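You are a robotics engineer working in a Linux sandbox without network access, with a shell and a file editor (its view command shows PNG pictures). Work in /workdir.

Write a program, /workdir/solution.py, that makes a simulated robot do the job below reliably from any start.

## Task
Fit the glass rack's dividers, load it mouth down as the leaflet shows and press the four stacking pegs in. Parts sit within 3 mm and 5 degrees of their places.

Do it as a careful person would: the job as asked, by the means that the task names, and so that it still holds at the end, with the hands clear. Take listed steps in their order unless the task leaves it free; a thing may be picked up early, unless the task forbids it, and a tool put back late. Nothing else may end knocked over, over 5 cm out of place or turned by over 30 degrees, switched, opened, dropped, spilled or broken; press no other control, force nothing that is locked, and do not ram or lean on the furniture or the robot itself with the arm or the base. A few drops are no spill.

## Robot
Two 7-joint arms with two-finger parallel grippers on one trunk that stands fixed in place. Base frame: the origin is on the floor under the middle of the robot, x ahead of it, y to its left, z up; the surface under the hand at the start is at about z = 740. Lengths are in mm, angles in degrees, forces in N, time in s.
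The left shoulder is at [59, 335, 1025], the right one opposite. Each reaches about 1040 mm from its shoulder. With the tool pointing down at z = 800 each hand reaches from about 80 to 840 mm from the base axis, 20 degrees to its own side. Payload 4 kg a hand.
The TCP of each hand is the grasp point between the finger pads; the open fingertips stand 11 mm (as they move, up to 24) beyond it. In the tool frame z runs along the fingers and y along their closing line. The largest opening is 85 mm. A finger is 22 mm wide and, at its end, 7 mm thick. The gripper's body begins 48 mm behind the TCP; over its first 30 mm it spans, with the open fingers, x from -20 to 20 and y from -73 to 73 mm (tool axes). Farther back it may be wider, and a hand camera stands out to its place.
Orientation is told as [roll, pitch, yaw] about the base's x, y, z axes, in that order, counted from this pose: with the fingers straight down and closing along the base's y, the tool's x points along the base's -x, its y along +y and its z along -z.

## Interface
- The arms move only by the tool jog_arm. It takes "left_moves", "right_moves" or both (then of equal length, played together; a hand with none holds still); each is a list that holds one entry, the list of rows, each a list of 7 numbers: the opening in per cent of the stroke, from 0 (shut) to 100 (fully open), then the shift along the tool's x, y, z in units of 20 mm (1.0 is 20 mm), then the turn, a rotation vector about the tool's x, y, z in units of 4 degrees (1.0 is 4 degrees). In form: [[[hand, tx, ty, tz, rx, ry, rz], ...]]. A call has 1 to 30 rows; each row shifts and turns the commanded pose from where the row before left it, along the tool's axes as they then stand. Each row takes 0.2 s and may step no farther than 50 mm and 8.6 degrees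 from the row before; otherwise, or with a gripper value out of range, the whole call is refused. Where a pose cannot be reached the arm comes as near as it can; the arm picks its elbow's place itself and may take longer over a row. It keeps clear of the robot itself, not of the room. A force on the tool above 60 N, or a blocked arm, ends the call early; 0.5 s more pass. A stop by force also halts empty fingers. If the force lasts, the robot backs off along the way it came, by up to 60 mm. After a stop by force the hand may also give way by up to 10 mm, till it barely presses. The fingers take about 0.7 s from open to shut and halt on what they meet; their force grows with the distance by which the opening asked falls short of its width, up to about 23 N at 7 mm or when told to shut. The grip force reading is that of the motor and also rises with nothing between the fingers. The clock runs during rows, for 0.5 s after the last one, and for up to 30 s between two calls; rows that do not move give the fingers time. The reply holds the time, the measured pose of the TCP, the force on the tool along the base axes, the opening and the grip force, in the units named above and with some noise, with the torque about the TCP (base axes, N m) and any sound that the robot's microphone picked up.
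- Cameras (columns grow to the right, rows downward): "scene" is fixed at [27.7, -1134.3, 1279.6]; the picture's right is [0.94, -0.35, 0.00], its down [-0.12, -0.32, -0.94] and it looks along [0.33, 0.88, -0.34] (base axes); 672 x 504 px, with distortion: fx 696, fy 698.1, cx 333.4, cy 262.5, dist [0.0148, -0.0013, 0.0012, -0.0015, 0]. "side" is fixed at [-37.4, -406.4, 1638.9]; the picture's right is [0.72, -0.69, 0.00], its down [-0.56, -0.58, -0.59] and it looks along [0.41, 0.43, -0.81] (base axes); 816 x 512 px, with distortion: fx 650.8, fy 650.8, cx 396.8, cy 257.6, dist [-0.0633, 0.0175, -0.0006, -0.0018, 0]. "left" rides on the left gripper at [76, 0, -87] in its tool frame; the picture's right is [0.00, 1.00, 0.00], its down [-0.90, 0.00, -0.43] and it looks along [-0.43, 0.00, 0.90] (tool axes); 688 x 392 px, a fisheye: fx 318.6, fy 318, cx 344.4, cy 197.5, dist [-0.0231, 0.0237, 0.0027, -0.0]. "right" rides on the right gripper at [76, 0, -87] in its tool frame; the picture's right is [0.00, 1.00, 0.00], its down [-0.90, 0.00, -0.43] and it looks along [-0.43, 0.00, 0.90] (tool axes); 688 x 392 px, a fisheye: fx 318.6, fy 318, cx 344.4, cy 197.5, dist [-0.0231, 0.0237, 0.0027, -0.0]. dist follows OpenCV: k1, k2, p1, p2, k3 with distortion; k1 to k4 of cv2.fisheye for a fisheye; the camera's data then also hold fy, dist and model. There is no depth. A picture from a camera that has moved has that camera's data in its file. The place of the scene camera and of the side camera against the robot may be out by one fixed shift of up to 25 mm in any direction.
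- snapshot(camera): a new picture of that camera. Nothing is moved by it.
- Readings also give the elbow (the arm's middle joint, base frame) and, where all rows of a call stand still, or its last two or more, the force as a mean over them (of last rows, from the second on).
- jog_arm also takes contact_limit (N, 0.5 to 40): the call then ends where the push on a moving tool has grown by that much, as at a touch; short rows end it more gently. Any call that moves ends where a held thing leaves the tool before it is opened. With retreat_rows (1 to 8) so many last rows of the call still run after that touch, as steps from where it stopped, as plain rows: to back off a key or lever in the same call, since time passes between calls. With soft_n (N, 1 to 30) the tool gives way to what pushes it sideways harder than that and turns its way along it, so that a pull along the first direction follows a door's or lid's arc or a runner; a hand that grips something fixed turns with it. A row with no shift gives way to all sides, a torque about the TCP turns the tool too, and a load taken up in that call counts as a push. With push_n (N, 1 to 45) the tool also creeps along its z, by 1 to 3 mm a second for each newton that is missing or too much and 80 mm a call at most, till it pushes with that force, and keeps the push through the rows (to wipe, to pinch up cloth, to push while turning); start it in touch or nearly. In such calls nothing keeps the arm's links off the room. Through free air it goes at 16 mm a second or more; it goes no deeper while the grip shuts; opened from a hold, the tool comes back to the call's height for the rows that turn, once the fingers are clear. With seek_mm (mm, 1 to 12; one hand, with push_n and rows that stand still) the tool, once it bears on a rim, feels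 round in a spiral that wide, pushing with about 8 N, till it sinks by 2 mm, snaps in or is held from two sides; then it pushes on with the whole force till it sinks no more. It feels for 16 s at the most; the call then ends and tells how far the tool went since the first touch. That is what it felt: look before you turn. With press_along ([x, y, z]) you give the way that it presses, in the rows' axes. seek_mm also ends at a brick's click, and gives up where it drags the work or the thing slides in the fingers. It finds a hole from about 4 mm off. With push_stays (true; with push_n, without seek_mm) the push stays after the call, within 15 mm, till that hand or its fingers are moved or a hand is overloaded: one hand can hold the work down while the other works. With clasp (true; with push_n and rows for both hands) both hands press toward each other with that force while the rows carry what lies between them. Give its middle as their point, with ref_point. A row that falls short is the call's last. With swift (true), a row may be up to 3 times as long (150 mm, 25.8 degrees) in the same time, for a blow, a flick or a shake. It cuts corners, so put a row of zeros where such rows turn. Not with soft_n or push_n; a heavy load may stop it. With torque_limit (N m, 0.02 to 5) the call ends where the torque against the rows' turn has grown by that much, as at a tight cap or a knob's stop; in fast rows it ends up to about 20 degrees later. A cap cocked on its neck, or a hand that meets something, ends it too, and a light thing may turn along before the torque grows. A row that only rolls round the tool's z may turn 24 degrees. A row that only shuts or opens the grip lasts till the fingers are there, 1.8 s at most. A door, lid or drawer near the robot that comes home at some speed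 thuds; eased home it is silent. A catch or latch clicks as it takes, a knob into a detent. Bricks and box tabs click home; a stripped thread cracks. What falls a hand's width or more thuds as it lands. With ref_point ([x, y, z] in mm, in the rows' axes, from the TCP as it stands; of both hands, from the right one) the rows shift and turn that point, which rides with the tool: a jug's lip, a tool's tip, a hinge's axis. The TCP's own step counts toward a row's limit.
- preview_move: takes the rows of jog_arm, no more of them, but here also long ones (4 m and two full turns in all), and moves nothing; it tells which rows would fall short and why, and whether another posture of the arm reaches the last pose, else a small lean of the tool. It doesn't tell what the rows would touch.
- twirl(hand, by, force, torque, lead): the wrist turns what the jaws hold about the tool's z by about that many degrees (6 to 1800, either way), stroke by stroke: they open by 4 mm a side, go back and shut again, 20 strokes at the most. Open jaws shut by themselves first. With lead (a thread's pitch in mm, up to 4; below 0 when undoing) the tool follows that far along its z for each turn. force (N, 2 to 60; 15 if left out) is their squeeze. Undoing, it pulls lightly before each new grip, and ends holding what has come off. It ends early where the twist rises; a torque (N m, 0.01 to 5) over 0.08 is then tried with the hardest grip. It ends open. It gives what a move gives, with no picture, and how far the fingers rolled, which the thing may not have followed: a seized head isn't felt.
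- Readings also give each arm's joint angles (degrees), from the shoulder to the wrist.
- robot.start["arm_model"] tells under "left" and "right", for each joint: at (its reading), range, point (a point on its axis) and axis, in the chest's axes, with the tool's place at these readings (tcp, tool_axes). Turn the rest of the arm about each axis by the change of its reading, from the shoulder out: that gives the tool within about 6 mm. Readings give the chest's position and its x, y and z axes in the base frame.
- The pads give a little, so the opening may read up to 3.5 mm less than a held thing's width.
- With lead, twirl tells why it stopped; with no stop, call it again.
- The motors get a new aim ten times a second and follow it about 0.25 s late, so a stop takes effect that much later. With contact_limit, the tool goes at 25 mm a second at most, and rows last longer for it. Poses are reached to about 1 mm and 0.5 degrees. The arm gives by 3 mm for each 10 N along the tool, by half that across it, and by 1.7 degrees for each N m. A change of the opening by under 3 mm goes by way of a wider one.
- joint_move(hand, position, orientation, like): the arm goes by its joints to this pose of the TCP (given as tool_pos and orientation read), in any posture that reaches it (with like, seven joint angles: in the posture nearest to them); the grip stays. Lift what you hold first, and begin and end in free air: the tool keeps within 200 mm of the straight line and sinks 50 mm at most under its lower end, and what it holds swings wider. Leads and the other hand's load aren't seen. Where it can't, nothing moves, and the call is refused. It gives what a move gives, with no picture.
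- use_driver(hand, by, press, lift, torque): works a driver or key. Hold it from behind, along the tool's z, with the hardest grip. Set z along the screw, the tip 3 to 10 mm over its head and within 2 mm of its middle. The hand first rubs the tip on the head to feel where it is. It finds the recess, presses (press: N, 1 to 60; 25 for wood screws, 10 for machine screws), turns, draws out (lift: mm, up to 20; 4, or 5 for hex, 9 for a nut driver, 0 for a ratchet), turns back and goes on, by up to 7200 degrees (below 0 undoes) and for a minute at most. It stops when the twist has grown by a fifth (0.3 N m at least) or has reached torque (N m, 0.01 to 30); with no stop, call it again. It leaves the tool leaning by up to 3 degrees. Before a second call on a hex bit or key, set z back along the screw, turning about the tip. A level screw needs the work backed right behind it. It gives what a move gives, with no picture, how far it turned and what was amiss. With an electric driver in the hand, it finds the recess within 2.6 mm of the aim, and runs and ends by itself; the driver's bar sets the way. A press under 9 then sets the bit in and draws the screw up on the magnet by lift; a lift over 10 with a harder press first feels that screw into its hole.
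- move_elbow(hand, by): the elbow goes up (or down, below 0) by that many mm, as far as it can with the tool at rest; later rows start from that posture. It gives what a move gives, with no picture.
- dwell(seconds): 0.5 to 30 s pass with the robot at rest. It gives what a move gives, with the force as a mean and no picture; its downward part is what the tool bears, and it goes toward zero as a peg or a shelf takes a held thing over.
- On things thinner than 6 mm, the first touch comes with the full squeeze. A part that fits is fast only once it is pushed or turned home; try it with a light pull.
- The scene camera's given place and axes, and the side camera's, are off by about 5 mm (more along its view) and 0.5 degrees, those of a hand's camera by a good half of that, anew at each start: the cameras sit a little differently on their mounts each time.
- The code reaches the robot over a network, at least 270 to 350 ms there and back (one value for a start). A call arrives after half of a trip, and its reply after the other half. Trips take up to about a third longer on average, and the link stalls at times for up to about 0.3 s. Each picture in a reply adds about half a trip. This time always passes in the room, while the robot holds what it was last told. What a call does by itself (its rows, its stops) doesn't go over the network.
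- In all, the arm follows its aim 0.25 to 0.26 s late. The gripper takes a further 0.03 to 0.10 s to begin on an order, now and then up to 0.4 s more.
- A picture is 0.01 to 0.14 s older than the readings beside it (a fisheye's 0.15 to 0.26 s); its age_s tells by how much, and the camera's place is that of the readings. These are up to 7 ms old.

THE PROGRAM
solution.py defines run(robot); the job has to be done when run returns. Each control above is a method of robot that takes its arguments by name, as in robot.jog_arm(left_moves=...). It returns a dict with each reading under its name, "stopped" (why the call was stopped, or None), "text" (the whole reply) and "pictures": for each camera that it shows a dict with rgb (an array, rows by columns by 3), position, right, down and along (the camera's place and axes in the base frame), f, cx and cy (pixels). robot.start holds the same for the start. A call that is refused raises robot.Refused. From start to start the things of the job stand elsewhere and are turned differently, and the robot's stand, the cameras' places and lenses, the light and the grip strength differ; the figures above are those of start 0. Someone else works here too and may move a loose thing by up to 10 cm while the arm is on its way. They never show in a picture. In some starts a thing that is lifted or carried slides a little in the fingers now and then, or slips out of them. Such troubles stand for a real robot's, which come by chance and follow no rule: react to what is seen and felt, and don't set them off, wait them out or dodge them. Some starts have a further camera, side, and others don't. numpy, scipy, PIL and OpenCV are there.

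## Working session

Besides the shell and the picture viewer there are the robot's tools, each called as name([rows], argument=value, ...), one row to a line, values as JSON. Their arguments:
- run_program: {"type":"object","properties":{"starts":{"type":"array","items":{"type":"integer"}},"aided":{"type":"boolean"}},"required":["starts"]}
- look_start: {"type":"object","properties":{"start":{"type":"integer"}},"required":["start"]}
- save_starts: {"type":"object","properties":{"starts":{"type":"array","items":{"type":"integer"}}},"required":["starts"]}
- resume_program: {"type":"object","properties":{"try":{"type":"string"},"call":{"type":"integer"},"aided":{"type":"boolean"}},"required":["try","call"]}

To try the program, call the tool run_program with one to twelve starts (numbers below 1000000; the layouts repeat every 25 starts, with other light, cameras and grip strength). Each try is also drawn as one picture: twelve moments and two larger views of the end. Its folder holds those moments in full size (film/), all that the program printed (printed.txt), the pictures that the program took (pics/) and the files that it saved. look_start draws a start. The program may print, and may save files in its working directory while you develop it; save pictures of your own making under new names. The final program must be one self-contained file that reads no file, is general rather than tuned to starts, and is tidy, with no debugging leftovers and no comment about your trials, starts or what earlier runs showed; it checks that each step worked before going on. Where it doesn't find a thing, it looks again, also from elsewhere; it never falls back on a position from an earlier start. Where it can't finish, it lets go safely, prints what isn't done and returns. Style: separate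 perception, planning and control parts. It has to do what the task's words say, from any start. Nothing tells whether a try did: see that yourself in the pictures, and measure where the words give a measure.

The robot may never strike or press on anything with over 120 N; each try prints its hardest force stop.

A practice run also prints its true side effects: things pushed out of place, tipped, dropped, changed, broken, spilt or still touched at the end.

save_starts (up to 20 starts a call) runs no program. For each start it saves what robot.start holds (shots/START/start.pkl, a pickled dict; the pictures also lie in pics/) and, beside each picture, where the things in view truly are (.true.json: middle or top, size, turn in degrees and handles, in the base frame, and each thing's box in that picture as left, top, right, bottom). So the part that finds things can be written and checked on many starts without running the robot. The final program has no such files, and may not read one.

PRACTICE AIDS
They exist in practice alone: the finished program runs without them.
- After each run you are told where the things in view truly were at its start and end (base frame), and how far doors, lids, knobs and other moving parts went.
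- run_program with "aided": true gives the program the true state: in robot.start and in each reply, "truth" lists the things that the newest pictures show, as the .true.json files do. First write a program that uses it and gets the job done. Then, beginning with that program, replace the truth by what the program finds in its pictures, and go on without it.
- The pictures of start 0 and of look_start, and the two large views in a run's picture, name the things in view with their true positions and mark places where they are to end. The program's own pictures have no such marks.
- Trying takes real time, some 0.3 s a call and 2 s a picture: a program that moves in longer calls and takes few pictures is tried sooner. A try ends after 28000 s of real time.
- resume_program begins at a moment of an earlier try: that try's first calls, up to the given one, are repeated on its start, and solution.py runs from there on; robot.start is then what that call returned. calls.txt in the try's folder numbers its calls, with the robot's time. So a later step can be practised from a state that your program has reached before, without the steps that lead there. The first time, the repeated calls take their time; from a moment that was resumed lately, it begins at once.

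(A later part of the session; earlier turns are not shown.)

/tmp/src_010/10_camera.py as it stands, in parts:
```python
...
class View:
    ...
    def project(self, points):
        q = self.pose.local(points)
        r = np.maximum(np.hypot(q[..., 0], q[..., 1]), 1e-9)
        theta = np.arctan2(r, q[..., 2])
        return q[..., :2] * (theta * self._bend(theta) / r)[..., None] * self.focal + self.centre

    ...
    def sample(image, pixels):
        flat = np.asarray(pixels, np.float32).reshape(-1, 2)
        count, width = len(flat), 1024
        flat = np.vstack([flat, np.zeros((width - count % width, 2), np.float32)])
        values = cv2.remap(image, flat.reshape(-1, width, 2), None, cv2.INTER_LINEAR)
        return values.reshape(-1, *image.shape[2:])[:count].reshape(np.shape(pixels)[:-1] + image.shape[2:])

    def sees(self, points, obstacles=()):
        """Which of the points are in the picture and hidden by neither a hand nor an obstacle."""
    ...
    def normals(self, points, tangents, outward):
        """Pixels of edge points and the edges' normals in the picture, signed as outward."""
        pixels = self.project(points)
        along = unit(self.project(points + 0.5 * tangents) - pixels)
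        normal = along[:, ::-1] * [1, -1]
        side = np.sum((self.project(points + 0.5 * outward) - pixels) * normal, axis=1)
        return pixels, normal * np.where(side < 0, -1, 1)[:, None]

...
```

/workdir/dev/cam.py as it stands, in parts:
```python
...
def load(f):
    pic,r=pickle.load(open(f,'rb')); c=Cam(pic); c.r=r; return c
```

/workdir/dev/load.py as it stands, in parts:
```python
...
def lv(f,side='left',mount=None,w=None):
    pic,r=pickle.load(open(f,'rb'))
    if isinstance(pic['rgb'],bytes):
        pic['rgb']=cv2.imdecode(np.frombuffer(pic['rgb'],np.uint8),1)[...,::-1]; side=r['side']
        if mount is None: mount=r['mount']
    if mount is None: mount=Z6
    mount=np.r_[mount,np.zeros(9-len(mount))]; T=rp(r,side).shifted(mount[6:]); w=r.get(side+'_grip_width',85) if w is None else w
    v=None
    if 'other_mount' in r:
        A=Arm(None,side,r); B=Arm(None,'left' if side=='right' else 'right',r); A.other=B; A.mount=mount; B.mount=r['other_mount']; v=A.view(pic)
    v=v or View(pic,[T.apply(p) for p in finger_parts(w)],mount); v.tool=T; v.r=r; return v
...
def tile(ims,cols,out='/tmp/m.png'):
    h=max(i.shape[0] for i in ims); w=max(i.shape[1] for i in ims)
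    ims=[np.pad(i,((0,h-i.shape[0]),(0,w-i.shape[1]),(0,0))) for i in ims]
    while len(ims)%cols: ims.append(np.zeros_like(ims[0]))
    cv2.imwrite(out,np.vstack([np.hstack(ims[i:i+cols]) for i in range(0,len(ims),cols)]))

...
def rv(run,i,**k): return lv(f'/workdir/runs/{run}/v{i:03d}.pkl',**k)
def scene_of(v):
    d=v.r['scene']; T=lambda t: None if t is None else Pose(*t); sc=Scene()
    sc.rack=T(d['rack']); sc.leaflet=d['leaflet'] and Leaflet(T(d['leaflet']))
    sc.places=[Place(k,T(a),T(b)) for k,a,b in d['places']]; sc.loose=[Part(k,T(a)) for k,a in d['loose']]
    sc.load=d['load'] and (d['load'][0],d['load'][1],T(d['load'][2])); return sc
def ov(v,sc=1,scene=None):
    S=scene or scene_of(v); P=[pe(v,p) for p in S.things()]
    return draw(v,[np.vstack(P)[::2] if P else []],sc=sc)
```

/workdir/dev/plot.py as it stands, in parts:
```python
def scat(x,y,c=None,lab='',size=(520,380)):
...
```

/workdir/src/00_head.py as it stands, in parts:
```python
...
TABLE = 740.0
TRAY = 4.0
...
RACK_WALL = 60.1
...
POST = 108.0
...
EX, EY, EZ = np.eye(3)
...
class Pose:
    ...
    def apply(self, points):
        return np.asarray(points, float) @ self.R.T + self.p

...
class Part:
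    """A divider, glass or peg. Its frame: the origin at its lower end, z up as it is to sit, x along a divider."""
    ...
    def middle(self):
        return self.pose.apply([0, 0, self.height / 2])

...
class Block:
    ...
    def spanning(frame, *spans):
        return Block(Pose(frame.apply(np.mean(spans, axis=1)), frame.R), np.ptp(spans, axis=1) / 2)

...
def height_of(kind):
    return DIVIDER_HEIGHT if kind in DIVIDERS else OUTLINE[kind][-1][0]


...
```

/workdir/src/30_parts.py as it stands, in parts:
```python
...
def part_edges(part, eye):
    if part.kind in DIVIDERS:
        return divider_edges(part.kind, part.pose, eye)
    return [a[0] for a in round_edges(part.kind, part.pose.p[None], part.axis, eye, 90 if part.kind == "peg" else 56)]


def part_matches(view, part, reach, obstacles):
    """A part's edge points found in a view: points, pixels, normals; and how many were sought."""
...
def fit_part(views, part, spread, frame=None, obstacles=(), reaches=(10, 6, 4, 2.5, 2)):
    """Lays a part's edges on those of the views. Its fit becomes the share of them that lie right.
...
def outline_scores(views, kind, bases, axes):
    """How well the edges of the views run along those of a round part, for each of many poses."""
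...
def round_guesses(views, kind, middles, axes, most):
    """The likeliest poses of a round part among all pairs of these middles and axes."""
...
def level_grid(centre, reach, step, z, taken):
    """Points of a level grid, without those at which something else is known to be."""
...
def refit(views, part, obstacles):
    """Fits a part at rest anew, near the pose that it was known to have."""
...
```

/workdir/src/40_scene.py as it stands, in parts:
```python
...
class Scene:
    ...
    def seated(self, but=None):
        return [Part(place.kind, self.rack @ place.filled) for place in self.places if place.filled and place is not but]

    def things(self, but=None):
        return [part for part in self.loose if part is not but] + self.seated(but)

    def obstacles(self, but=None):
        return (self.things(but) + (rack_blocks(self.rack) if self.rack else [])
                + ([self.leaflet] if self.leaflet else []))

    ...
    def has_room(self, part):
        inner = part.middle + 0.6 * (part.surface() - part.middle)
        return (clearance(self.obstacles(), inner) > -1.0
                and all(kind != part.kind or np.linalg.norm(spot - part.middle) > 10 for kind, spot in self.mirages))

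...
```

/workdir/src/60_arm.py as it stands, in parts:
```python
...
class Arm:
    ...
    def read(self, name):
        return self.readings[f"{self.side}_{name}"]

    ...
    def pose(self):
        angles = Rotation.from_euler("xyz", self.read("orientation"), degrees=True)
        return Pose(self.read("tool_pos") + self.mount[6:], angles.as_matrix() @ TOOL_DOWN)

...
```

View /tmp/m.png

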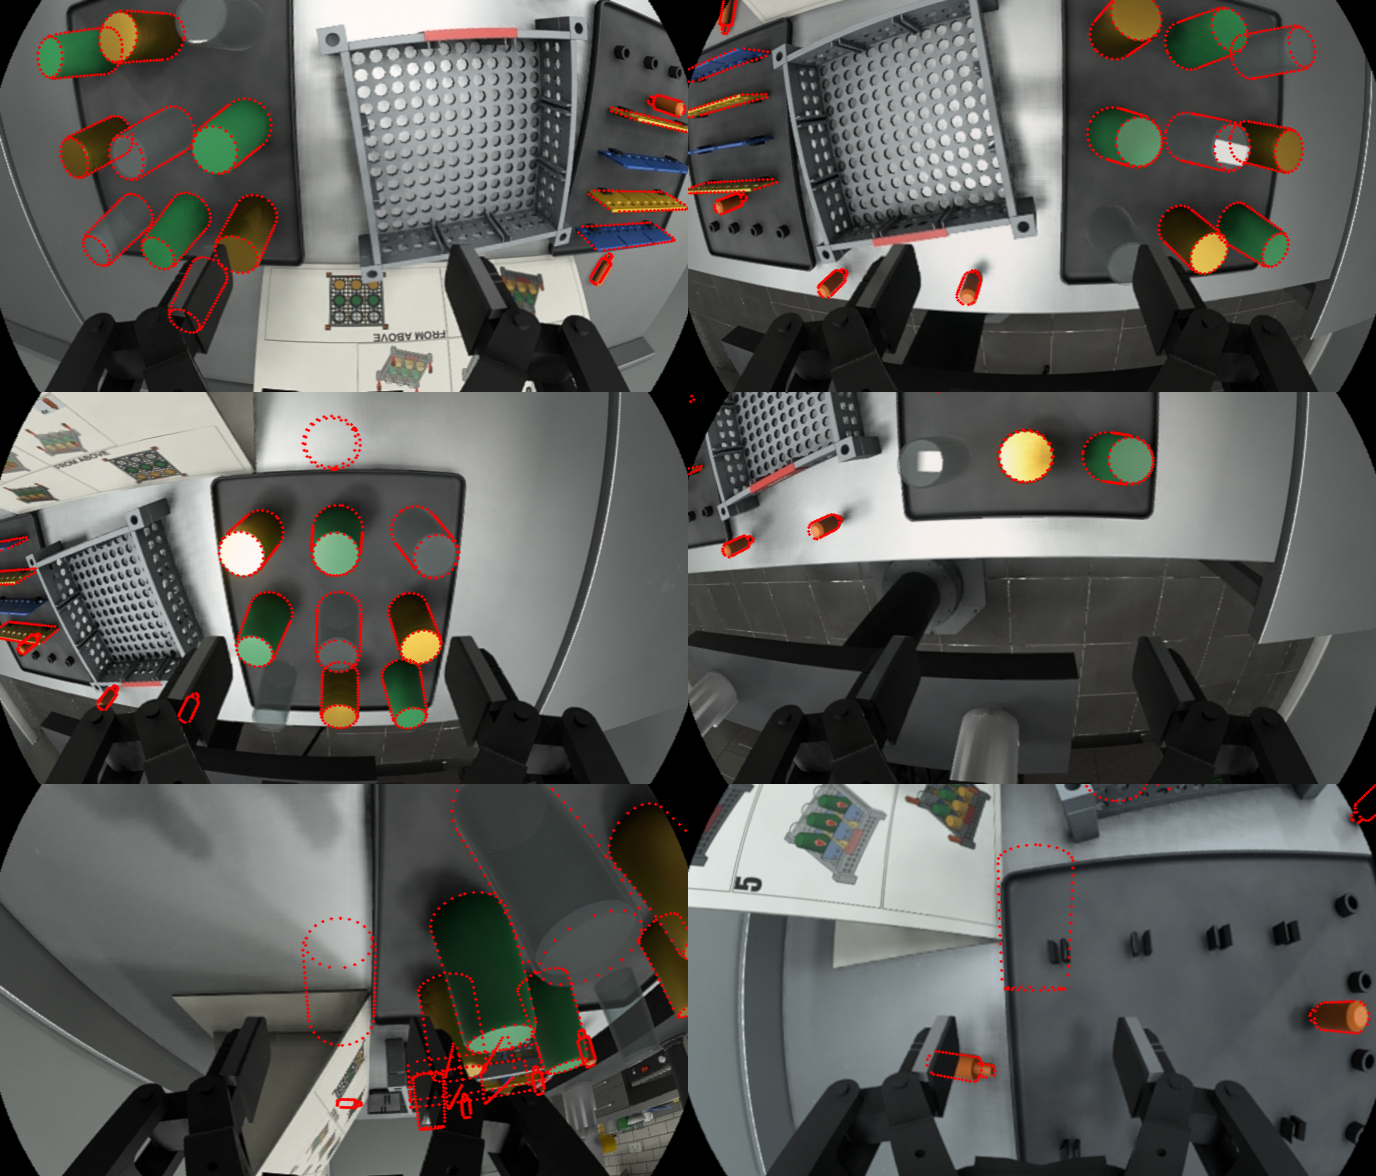

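```bash
cd /workdir; cat > /tmp/c.py <<'E'
exec(open('/workdir/dev/load.py').read())
run='012_start54'
sc=scene_of(rv(run,22))
mt=rv(run,22).r['mount']
vs=[rv(run,i,mount=mt) for i in (11,16,17,18)]
sc.loose=[p for p in sc.loose if p.kind!='clear']
inside = Block.spanning(sc.rack, (-POST, POST), (-POST, POST), (0, RACK_WALL))
taken=sc.obstacles()+[inside]
centre=(560,sc.rack.p[1]-290); kind='clear'
middles = level_grid(centre, (360,330), 4.0, TABLE + TRAY * 0.7 + height_of(kind) / 2, taken)
for g in round_guesses(vs,kind,middles,EZ[None],10):
    p=fit_part(vs,Part(kind,g),(10,10,2,0,0,0),Pose(g.p,g.R),reaches=(5,3,2,2))
    q=refit(vs,p,sc.obstacles())
    print(g.p,outline_scores(vs,kind,g.p[None],EZ[None]),p.middle,round(p.fit,2),round(q.fit,2),sc.has_room(p),[ '%d/%d'%(len(m[0]),m[3]) for m in (part_matches(v,q,2,sc.obstacles()) for v in vs)])
t=Part('clear',Pose(np.array([455,-312,744.]),np.eye(3))); q=refit(vs,t,sc.obstacles()); print(q.middle,q.fit,outline_scores(vs,kind,q.pose.p[None],EZ[None]),[ '%d/%d'%(len(m[0]),m[3]) for m in (part_matches(v,q,2,sc.obstacles()) for v in vs)])
E
python3 /tmp/c.py
```

```text
[ 556.  -394.1  742.8] [0.47] [ 555.3  -394.74  789.13] 0.71 0.72 True ['107/132', '127/140', '123/140', '0/0']
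[ 656.  -478.1  742.8] [0.36] [ 655.41 -477.96  788.86] 0.71 0.74 True ['120/134', '97/119', '134/148', '0/0']
[ 456.  -310.1  742.8] [0.36] [ 455.1  -311.15  787.48] 0.54 0.57 True ['85/91', '76/103', '101/128', '130/152']
[ 748.  -362.1  742.8] [0.34] [ 746.01 -361.39  788.85] 0.3 0.38 True ['3/46', '0/0', '113/154', '0/0']
[ 632.  -230.1  742.8] [0.32] [ 633.19 -231.11  786.06] 0.32 0.36 True ['102/140', '110/154', '38/133', '0/0']
[ 748.  -390.1  742.8] [0.28] [ 745.84 -392.01  786.68] 0.56 0.56 True ['0/0', '0/0', '111/152', '0/0']
[ 688.  -342.1  742.8] [0.26] [ 686.95 -341.89  786.56] 0.23 0.28 True ['1/18', '11/28', '85/152', '0/0']
[ 556.  -238.1  742.8] [0.26] [ 557.3  -238.77  786.73] 0.28 0.34 True ['76/154', '111/152', '23/85', '0/16']
[ 532.  -234.1  742.8] [0.25] [ 531.18 -232.91  786.82] 0.32 0.29 True ['78/126', '87/134', '21/53', '19/72']
[ 748.  -466.1  742.8] [0.25] [ 746.33 -465.71  786.89] 0.39 0.42 True ['0/15', '0/5', '103/152', '0/0']
[ 455.18 -311.76  788.93] 0.5738396624472574 [0.38] ['81/90', '74/103', '101/128', '131/152']
```

```bash
cd /workdir; cat dev/plot.py | head -30; cat > /tmp/c.py <<'E'
exec(open('/workdir/dev/load.py').read())
exec(open('/workdir/dev/plot.py').read())
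ims=[]
for s in (50,51,53,54,55,56,57,58,59,61):
    run='012_start%d'%s
    v24=rv(run,24); sc=scene_of(v24)
    mts={v24.r['side']:v24.r['mount'],('left' if v24.r['side']=='right' else 'right'):v24.r['other_mount']}
    X=[];Y=[]
    for i in range(3,19):
        v=rv(run,i); v=rv(run,i,mount=mts[v.r['side']])
        for p in sc.loose:
            if p.kind!='clear' or (s==54 and p.middle[0]>700): continue
            P,T,O,on,seen=part_edges(p,v.pose.p); k=on&seen; k[k]=v.sees(P[k],sc.obstacles(but=p))
            if k.sum()<20: continue
            px,n=v.normals(P[k],T[k],O[k]); g=cv2.GaussianBlur(v.grey,(0,0),.7)
            a=v.sample(g,px-2.5*n); b=v.sample(g,px+2.5*n); X+=list(b); Y+=list(a-b)
    im=np.full((200,256+10,3),255,np.uint8); cv2.line(im,(0,100),(256,100),(200,200,200))
    for x,y in zip(X,Y): 
        if abs(y)<50: im[int(100-2*y),int(x)]=0
    cv2.putText(im,str(s),(200,20),0,.5,(0,0,255)); ims.append(im)
tile(ims,5)
E
python3 /tmp/c.py
```

```text
def scat(x,y,c=None,lab='',size=(520,380)):
    x,y=np.asarray(x,float),np.asarray(y,float); im=np.full((size[1],size[0],3),255,np.uint8)
    c=np.zeros(len(x)) if c is None else np.asarray(c,float)
    cm=cv2.applyColorMap((255*(c-c.min())/max(np.ptp(c),1e-9)).astype(np.uint8)[:,None],cv2.COLORMAP_JET)[:,0]
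    fx=lambda v:int(40+(v-x.min())/max(np.ptp(x),1e-9)*(size[0]-50)); fy=lambda v:int(size[1]-25-(v-y.min())/max(np.ptp(y),1e-9)*(size[1]-50))
    for a in np.linspace(x.min(),x.max(),7): cv2.line(im,(fx(a),20),(fx(a),size[1]-25),(225,)*3); cv2.putText(im,'%.4g'%round(a,1),(fx(a)-15,size[1]-8),0,.4,(0,0,0))
    for a in np.linspace(y.min(),y.max(),7): cv2.line(im,(40,fy(a)),(size[0],fy(a)),(225,)*3); cv2.putText(im,'%.4g'%round(a,1),(0,fy(a)),0,.4,(0,0,0))
    for a,b,k in zip(x,y,cm): cv2.circle(im,(fx(a),fy(b)),2,k.tolist(),-1)
    cv2.putText(im,lab+' c %.0f..%.0f'%(c.min(),c.max()),(45,14),0,.45,(0,0,0)); return im
```

View /tmp/m.png

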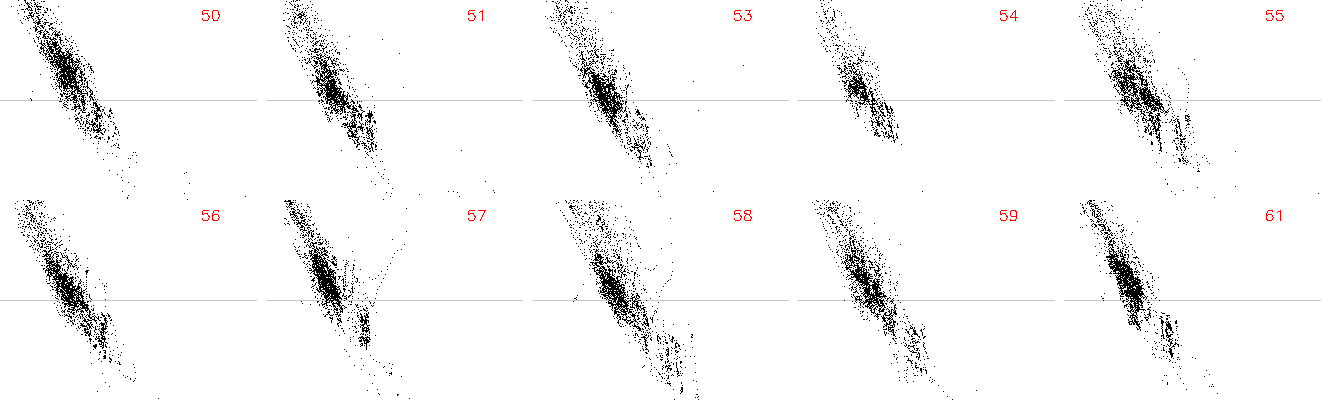

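```bash
cd /workdir; cat > /tmp/c.py <<'E'
exec(open('/workdir/dev/load.py').read())
ims=[]
for s,i in ((54,17),(54,11),(57,11),(58,17),(61,9),(61,17),(50,17),(55,17)):
    run='012_start%d'%s
    v=rv(run,i); c=cv2.GaussianBlur(v.colour,(0,0),1.2)
    t=((c[...,2]+c[...,1])/2-c[...,0])/(c.mean(axis=2)+10)
    im=np.clip(128+t*700,0,255).astype(np.uint8)
    ims.append(cv2.cvtColor(im,cv2.COLOR_GRAY2BGR))
tile(ims,2)
E
python3 /tmp/c.py
```

```text
(no output)
```

View /tmp/m.png

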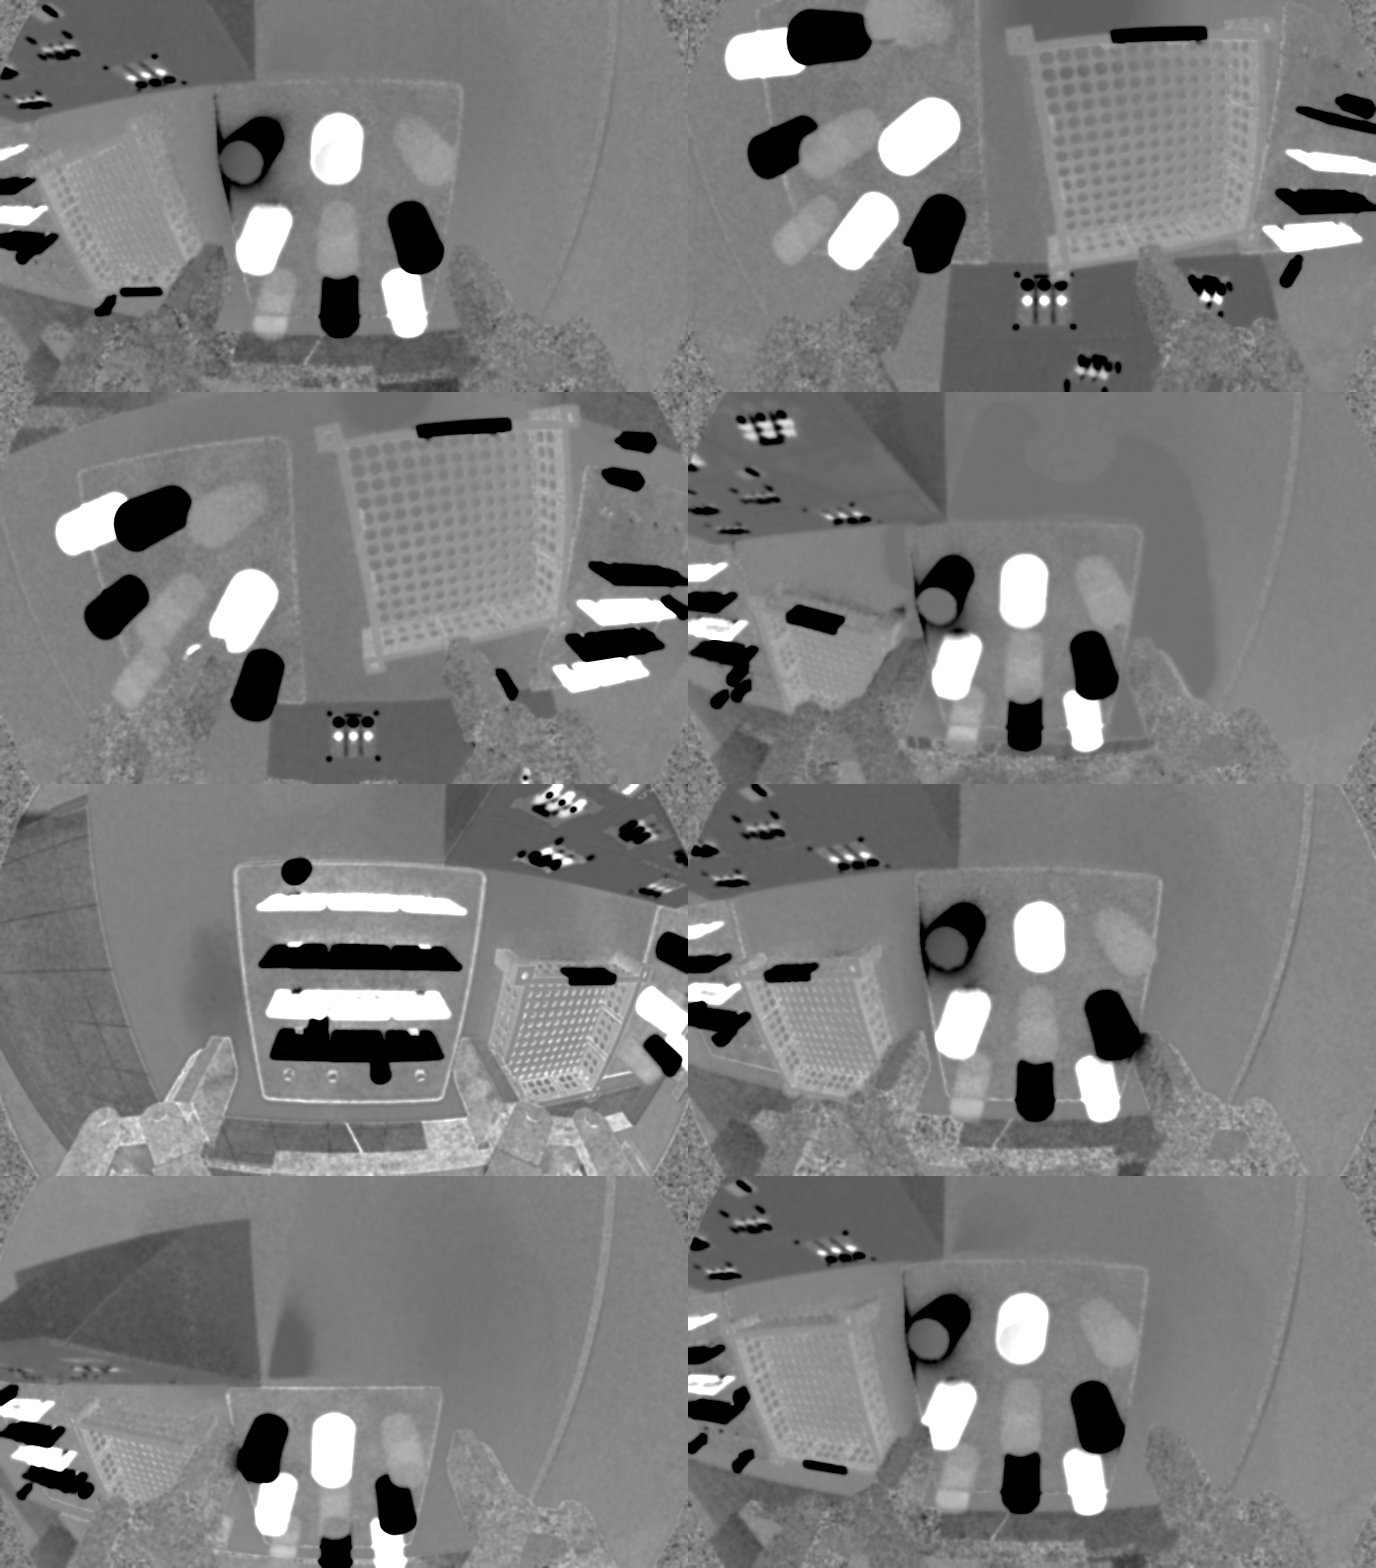

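```bash
cd /workdir; cat > /tmp/c.py <<'E'
exec(open('/workdir/dev/load.py').read())
exec(open('/workdir/dev/plot.py').read())
rows=[]
for run in ['012_start%d'%s for s in (50,51,53,55,56,57,58,59,61)]+['010_start%d'%s for s in (0,1,3,7,10,11)]:
    if not os.path.exists('/workdir/runs/%s/v060.pkl'%run): continue
    for i in list(range(19,70,2)):
        try: v=rv(run,i)
        except Exception as e: continue
        sc=scene_of(v)
        if not sc.places: continue
        c=cv2.GaussianBlur(v.colour,(0,0),1.5); m=c.mean(axis=2)+10
        A=(c[...,1]-c[...,0])/m; B=(c[...,2]-c[...,0])/m
        def take(P,obs,lab):
            k=v.sees(P,obs)
            if k.sum()<4 or np.linalg.norm(P.mean(0)-v.pose.p)>480: return
            px=v.project(P[k]); rows.append((lab,np.median(v.sample(A,px)),np.median(v.sample(B,px)),np.median(v.sample(m,px))))
        for p in sc.loose:
            if p.kind=='clear': take(p.pose.apply([[0,0,h] for h in np.linspace(20,80,7)]),sc.obstacles(but=p),0)
        for pl in sc.places:
            if pl.kind=='clear' and pl.filled:
                p=Part('clear',sc.rack@pl.filled); take(p.pose.apply([[x,y,88] for x in (-8,0,8) for y in (-8,0,8)]),sc.obstacles(but=pl),1)
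        if len(sc.seated())<5: take(sc.rack.apply([[x,101,60.1] for x in np.linspace(-90,90,9)]),sc.things(),2)
        for y in (-130,130): take(sc.rack.p+np.array([[-150,y+d,0] for d in np.linspace(-20,20,5)]),sc.obstacles(),3)
        for p in sc.loose:
            if p.kind=='green' : take(p.pose.p+np.array([[35,d,0] for d in np.linspace(-10,10,5)]),sc.obstacles(),4)
R=np.array(rows); k=(np.abs(R[:,1])<.17)&(np.abs(R[:,2])<.2); print(len(R),k.mean())
for l in range(5): print(l,(R[:,0]==l).sum(),np.percentile(R[R[:,0]==l][:,1:]*[100,100,1],(2,10,50,90,98),axis=0).T.round(1).tolist())
R=R[k]; cv2.imwrite('/tmp/m.png',scat(R[:,1]*100,R[:,2]*100,R[:,0],size=(800,600)))
E
python3 /tmp/c.py
```

```text
805 0.986335403726708
0 194 [[2.5, 3.0, 4.0, 5.5, 5.9], [-1.5, 1.8, 3.5, 4.5, 5.2], [80.9, 83.9, 99.5, 117.3, 131.9]]
1 207 [[1.0, 2.5, 3.7, 5.2, 8.5], [-3.4, 0.7, 3.7, 6.7, 12.7], [82.8, 98.5, 111.0, 131.3, 141.6]]
2 93 [[-0.1, 0.4, 1.1, 1.8, 2.1], [0.4, 0.8, 2.6, 3.9, 4.6], [123.7, 144.7, 169.2, 203.4, 218.6]]
3 123 [[-5.3, -4.1, -0.8, 0.9, 1.3], [-11.2, -7.2, -0.9, 1.6, 5.8], [68.5, 83.6, 200.4, 263.9, 265.0]]
4 188 [[-2.3, -1.3, -0.4, 0.9, 70.6], [-4.0, -1.9, -0.5, 0.8, 20.0], [50.0, 54.1, 68.5, 87.5, 106.1]]
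```

View /tmp/m.png

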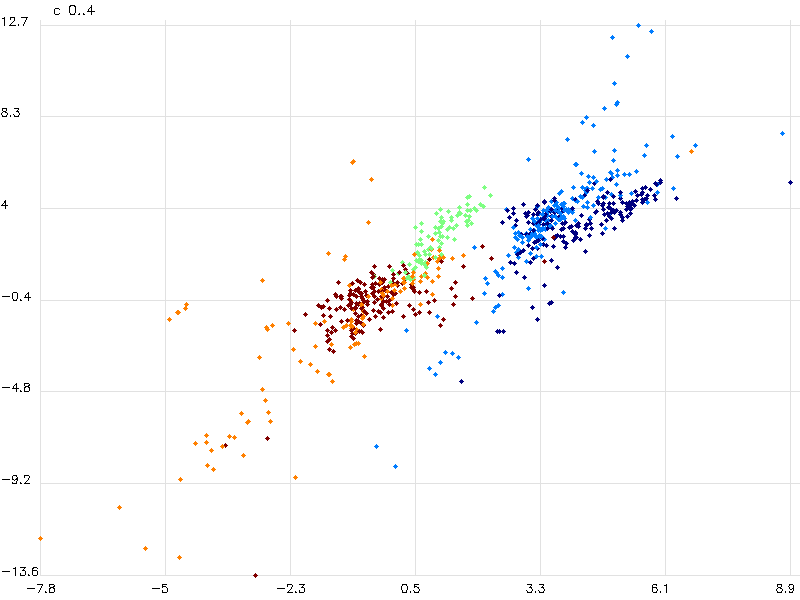

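```bash
cd /workdir; cat > /tmp/c.py <<'E'
exec(open('/workdir/dev/load.py').read())
ims=[]
for s,i in ((54,17),(54,50),(54,59),(58,17),(61,60),(61,70),(50,66),(55,45)):
    run='012_start%d'%s
    v=rv(run,i); c=cv2.GaussianBlur(v.colour,(0,0),1.5)
    t=(c@np.array([-.55,1,-.45],np.float32))/(c.mean(axis=2)+10)
    sure=np.clip((t-0.006)/0.008,0,1)*(np.ptp(c,axis=2)<0.2*c.max(axis=2))*v.clear
    im=v.rgb[...,::-1].astype(np.float32); im[...,2]=im[...,2]*(1-sure)+255*sure
    ims.append(im.astype(np.uint8))
tile(ims,2)
E
python3 /tmp/c.py
```

```text
(no output)
```

View /tmp/m.png

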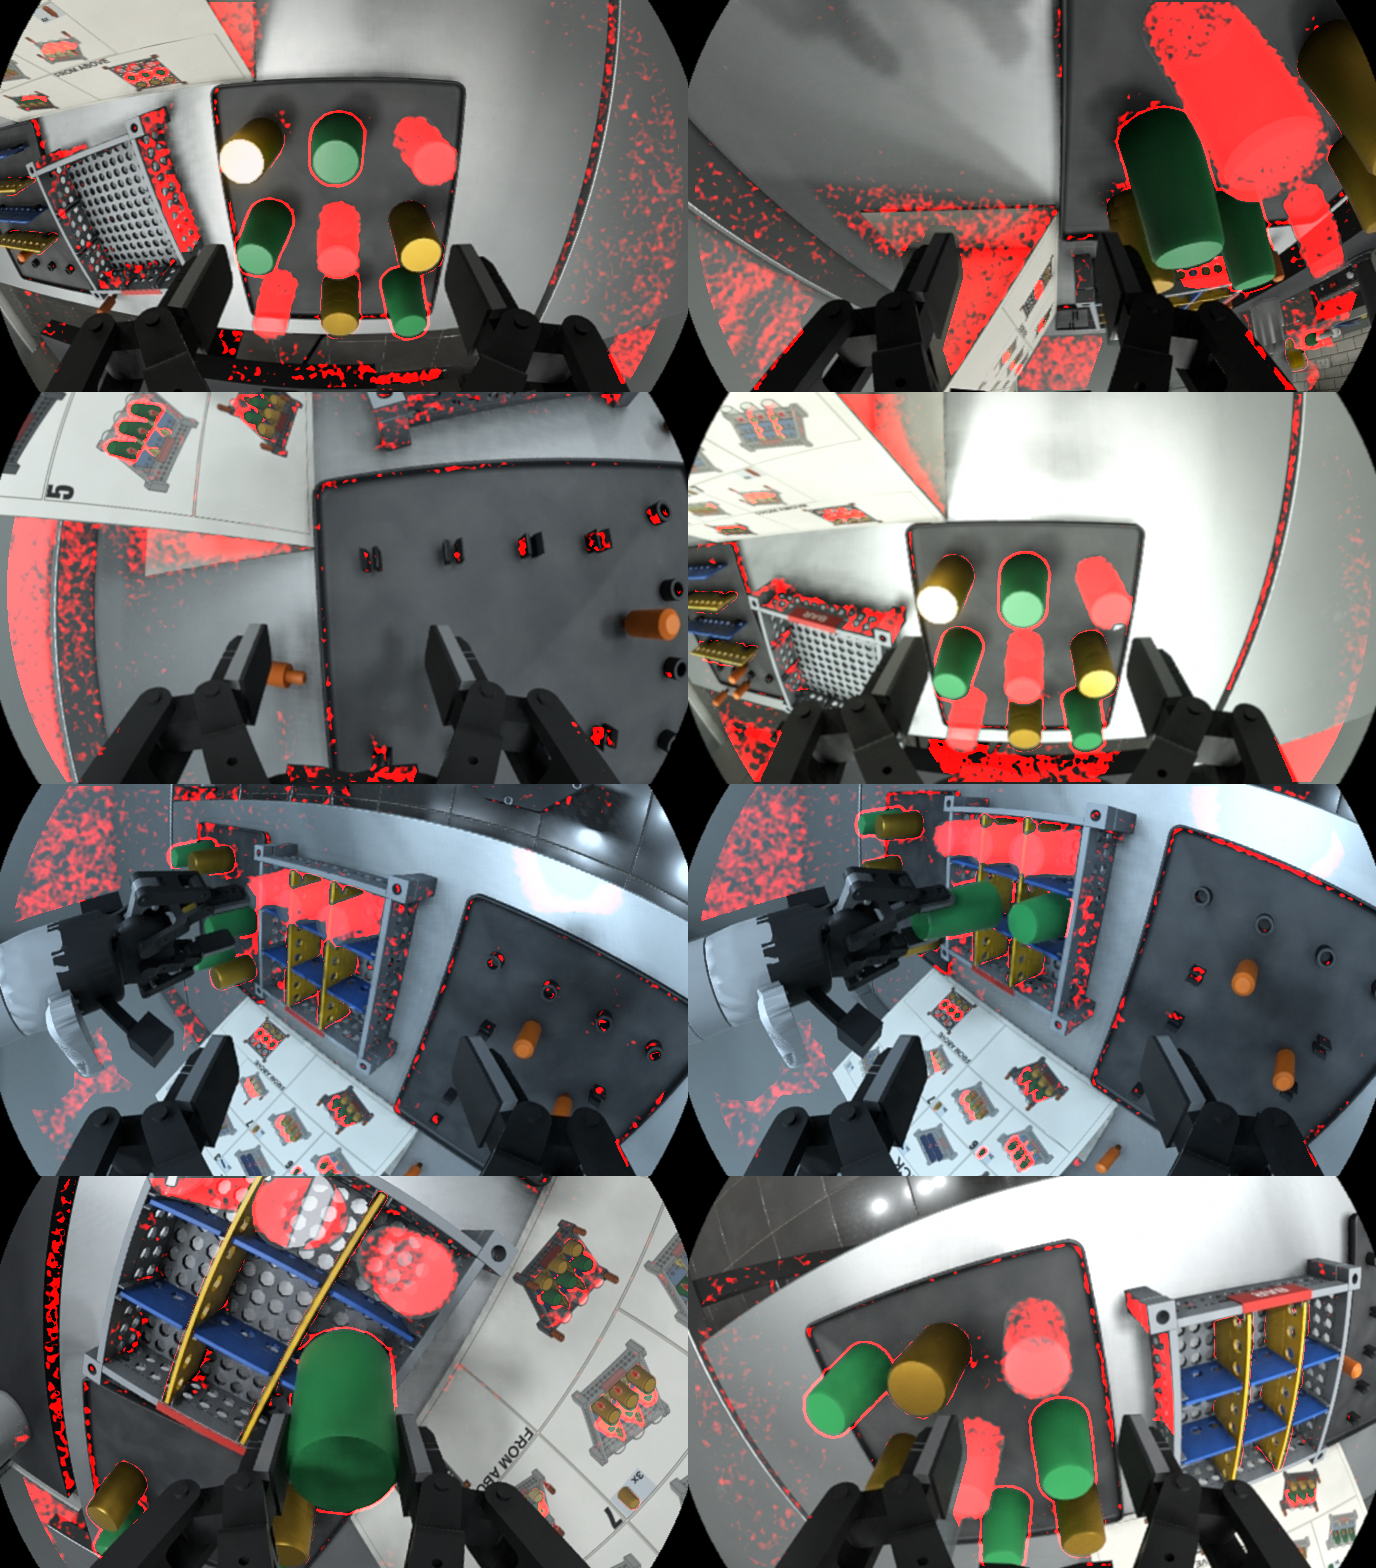

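```bash
cd /workdir; grep -E 'SURVEY' -A1 runs/012_start60/log.txt | tr '|' '\n' | grep -E 'peg|SURV'; grep -nE 'PLAN|HELD|LOST|FOUND|SETB|look|MEASURE peg|thud' runs/012_start60/log.txt | awk '/PLAN.*peg/{p=1} p' | sed -E 's/ +/ /g' | cut -c1-150 | grep -v 'no stacking' | head -60;  grep -nE 'LOST|FOUND' runs/012_start60/log.txt | head -8
```

```text
SURVEY leaflet [671.5 -10.  740. ] ax[  0   0 100] yaw-1.0
 peg [342.8 -37.3 769. ] t0 f0.94 
 peg [326.6  73.3 767.9] t0 f0.91 
 peg [711.  227.9 750.2] t90 f0.87 
 peg [440.7 307.3 772.1] t0 f0.93 
454:RELAY PLAN left peg at [711.3 227.6 750.1] tilt 92 cost 79.8 skew 0 open 76 tool [711.7 236.7 762.1] [-45. 1.6 90.5] end [638.6 284.1 768.9] [ 0. 
456: look v105 left [713.2 300. 824.3] call 425
459: look v106 left [711.5 267.2 791. ] call 427
464:HELD peg w 57.5 in hand [-4.6 27.5 18.9] ax[ 0 -100 -1] yaw0.5 (4.3s)
467:!! SETBACK in put_down : the stacking peg slipped out of the fingers
471:PLAN right peg at [342.8 -37.3 769. ] tilt 0 cost -0.4 skew 0 open 40 tool [342.8 -37.3 790.8] [ -0. 0. -30.] end [417.2 115.1 835.7] [ 0. -0. -54
473: look v107 right [341.6 -38.4 881.4] call 444
476: look v108 right [342.8 -38.5 831.4] call 446
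480:HELD peg w 18.8 in hand [-0.6 -0.2 48.8] ax[ 0 1 -100] yaw150.0 (0.8s)
482: look v109 right [417.1 117.3 865.3] call 453
483: look v110 left [412.4 336.2 940.2] call 454
495: look v111 right [419.2 113.7 924.1] call 463
496: look v112 left [412.4 336.2 940.2] call 464
498:MEASURE peg [-108. 108.] err [0.4 1.6 0.2] fit 0.88 d [ 0.4 -0. 1.6] (0.1s)
499: look v113 left [412.4 336.2 940.2] call 465
501: look v114 right [461.7 -90.2 928.4] call 468
504: look v115 left [437. 128.1 942.2] call 473
506:MEASURE peg [-108. 108.] err [0.5 1.6 0.8] fit 0.92 d [ 0.3 -0.5 1.6] (0.2s)
508:PLAN left peg at [327.5 73.6 767.6] tilt 0 cost -3.8 skew 0 open 40 tool [327.5 73.6 789.5] [-0. 0. 30.] end [382.9 -97.9 835.7] [ 0. -0. 36.] (0.
510: look v116 left [326.8 73.8 880. ] call 479
513: look v117 left [325.1 73.8 831.9] call 481
519:HELD peg w 18.2 in hand [ 0.6 -0. 50. ] ax[ 0 0 -100] yaw-150.1 (0.8s)
521: look v118 left [383.3 -97.5 865.8] call 490
522: look v119 right [ 378.2 -318.8 937. ] call 491
533: look v120 left [383. -97.5 926.1] call 499
534: look v121 right [ 378.1 -318.8 937. ] call 500
536:MEASURE peg [-108. -108.] err [0.1 1.8 0.6] fit 0.79 d [0. 0.1 1.8] (0.1s)
538: look v122 left [430.3 106.1 930.3] call 503
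539: look v123 right [ 378.1 -318.9 937. ] call 504
542: look v124 right [ 403.2 -109. 940.3] call 509
544:MEASURE peg [-108. -108.] err [0.4 1.3 0.5] fit 0.84 d [0.3 0.1 1.3] (0.2s)
546:PLAN left peg at [440.6 307. 771.9] tilt 0 cost -0.9 skew 0 open 40 tool [440.6 307. 793.8] [0. 0. 0.] end [630. 81.7 835.7] [ 0. -0. 6.] (0.5s)
548: look v125 left [440.7 308.8 885.5] call 515
550:!! LOST peg [440.6 307. 771.9]
551:!! FOUND peg [408.2 275.9 751.7] tilt 88 fit 0.98
552:!! SETBACK in fetch : the stacking peg or its neighbours are not where they were
553:PLAN left peg at [408.2 275.9 751.7] tilt 88 cost 80.4 skew 30 open 58 tool [400.6 271.5 769. ] [-1.1 2. 30.1] end [628.3 98.4 823.3] [-89.5 -9.4 
555: look v126 left [403.5 273.7 860. ] call 519
558: look v127 left [401.7 274. 811.2] call 521
565:HELD peg w 18.7 in hand [-35.9 0. 17.5] ax[100 0 0] yaw-0.6 (2.2s)
567: look v128 left [628.4 98.4 852.6] call 531
568: look v129 right [ 566.3 -119.1 958.7] call 532
573: look v130 left [632.1 97.4 858.1] call 536
574: look v131 right [ 566.3 -119.1 958.7] call 537
583: look v132 left [632.6 100. 919.5] call 543
584: look v133 right [ 566.3 -119.1 958.7] call 544
586:MEASURE peg [108. 108.] err [0.1 1.4 0.9] fit 0.95 d [-0.1 -0. 1.4] (0.1s)
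589: look v134 left [631.1 81.6 962.4] call 549
591:!! FOUND peg [683.6 221.5 749.4] tilt 93 fit 0.75
593:PLAN left peg at [683.6 221.5 749.4] tilt 93 cost 47.2 skew 15 open 49 tool [685.9 240.4 767.5] [-32.8 4.1 83. ] end [ 579. -138. 831.9] [ 21.6 -5
595: look v135 left [690.9 290. 842.6] call 555
598: look v136 left [689. 259.6 803.8] call 557
604:HELD peg w 22.4 in hand [28.4 0.4 42.3] ax[-86 -2 -51] yaw0.6 (1.9s)
605: #565 l t886.0 n29 [ 576.7 -140.6 866.3] e [ 0.5 -1.7 4.1] [ 21. -56. 22.] F [ 1.4 -0.6 4.7] w 3.6 {'heard': 'thud'}
606:!! SETBACK in put_in : the stacking peg slipped out of the fingers
611: look v137 right [ 597.1 -132.6 962.4] call 572
615: look v138 left [555.5 -7.5 961.8] call 577
617:!! FOUND peg [389.3 105.5 771.3] tilt 0 fit 0.50
619:PLAN left peg at [389.3 105.5 771.3] tilt 0 cost 21.5 skew 0 open 40 tool [386.2 104.7 792.8] [ 3.9 -14.5 15. ] end [ 593.6 -131.4 835.3] [ 1.6 -1
621: look v139 left [363.5 98.7 879.6] call 583
195:!! LOST clear [ 506.1 -303.4  789.5]
196:!! FOUND clear [ 466.  -270.8  783.3] tilt 0 fit 0.66
328:!! FOUND green [ 402.  -387.1  784. ] tilt 0 fit 0.94
550:!! LOST peg [440.6 307.  771.9]
551:!! FOUND peg [408.2 275.9 751.7] tilt 88 fit 0.98
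591:!! FOUND peg [683.6 221.5 749.4] tilt 93 fit 0.75
617:!! FOUND peg [389.3 105.5 771.3] tilt 0 fit 0.50
623:!! LOST peg [389.3 105.5 771.3]
```

```bash
cd /workdir; sed -n '454,470p;596,606p' runs/012_start60/log.txt | sed -E 's/ +/ /g' | cut -c1-230; cat > /tmp/c.py <<'E'
exec(open('/workdir/dev/load.py').read())
run='012_start60'
tile([ov(rv(run,i),1) for i in (105,106,125,135,136,137)],2)
E
python3 /tmp/c.py
```

```text
RELAY PLAN left peg at [711.3 227.6 750.1] tilt 92 cost 79.8 skew 0 open 76 tool [711.7 236.7 762.1] [-45. 1.6 90.5] end [638.6 284.1 768.9] [ 0. -0. 150.] (4.0s)
 #424 l t664.2 n22 [713.2 300. 824.3] e [-0.8 -0.3 -1.4] [-45. 2. 91.] F [-0.5 0.4 -0.5] w 76.3 
 look v105 left [713.2 300. 824.3] call 425
 recheck p[-0.3 0. -0.1]:0.61 (0.1s)
 #426 l t666.2 n3 [711.5 267.2 791. ] e [-0.2 0.8 -0.7] [-45. 1. 91.] F [ 1.2 -0.4 -0.7] w 76.3 
 look v106 left [711.5 267.2 791. ] call 427
 #428 l t668.0 n2 [710.1 266.7 790.7] e [-0.1 0.9 -0.8] [-45. -1. 90.] F [ 0.1 0. -0.2] w 76.3 
 #429 l t670.4 n10 [711.7 245.4 771.6] e [0.8 9.4 9.8] [-45. -1. 90.] F [-0.9 0. 0.9] w 76.3 {'contact_limit': 4.0} stopped in row 8 (left hand): the force on the tool changed by as much as was asked; the commanded pose now li 
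 #430 l t672.0 n4 [710.7 236.7 762.4] e [-0.1 0.2 1. ] [-45. -1. 90.] F [0.9 0.2 1.8] w 76.3 {'contact_limit': 4.0} 
 #431 l t678.0 n2 [711.4 237.5 765.8] e [0.6 0.9 4. ] [-45. -1. 90.] F [-0.9 1.2 6.1] w 57.5 
HELD peg w 57.5 in hand [-4.6 27.5 18.9] ax[ 0 -100 -1] yaw0.5 (4.3s)
 #434 r t683.1 n18 [ 443.2 -452.6 1031.3] e [-1.8 0.2 1.3] [ 0. 0. -0.] F [-0.2 0.6 0.5] w 85.0 
 #436 l t688.5 n21 [641.2 282.3 812.6] e [ 0.4 -0.7 -0.1] [ -1. 0. 150.] F [-0.7 0.1 -1.1] w 0.0 
!! SETBACK in put_down : the stacking peg slipped out of the fingers
 #437 l t689.9 n2 [641.2 282.3 812.5] e [ 0.3 -0.4 -0.2] [ -1. 0. 150.] F [0. 0.1 0.8] w 9.9 
 #438 l t692.0 n6 [639.6 281.9 898.6] e [-1.6 -0.4 -1.4] [ -1. 0. 150.] F [-1.2 -0.2 -0.7] w 9.9 
 #440 l t698.6 n26 [412. 336. 940.3] e [-0.4 0.3 1.9] [-48. 5. 22.] F [-0.1 0.1 0.4] w 84.7 
 recheck p[-0.4 -2.2 -0.1]:0.63 (0.1s)
 #556 l t864.5 n3 [689. 259.6 803.8] e [ 0.7 -0.8 0.7] [-32. 4. 83.] F [-0.1 0. -0.3] w 49.0 
 look v136 left [689. 259.6 803.8] call 557
 #558 l t866.2 n2 [688.4 258.9 802.6] e [ 0.6 -0.8 0.1] [-30. 4. 83.] F [-0.2 0.2 0.3] w 49.0 
 #559 l t867.4 n2 [688.2 259.9 803. ] e [0.4 0.2 0.2] [-31. 4. 83.] F [ 1.3 -0.9 0.1] w 49.0 
 #560 l t870.3 n10 [684.7 238.5 767.5] e [-0.6 1. 0.6] [-31. 4. 83.] F [-0.4 1.1 2.3] w 49.6 {'contact_limit': 4.0} 
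 #561 l t871.5 n2 [685.6 237.7 767.4] e [-0.3 0.6 0.8] [-32. 4. 84.] F [-2.1 -0.1 2. ] w 49.6 
 #562 l t877.5 n2 [685.8 238. 769.9] e [0. 0.7 3. ] [-31. 4. 84.] F [-4.6 1.9 7.3] w 22.4 
HELD peg w 22.4 in hand [28.4 0.4 42.3] ax[-86 -2 -51] yaw0.6 (1.9s)
 #565 l t886.0 n29 [ 576.7 -140.6 866.3] e [ 0.5 -1.7 4.1] [ 21. -56. 22.] F [ 1.4 -0.6 4.7] w 3.6 {'heard': 'thud'}
!! SETBACK in put_in : the stacking peg slipped out of the fingers
```

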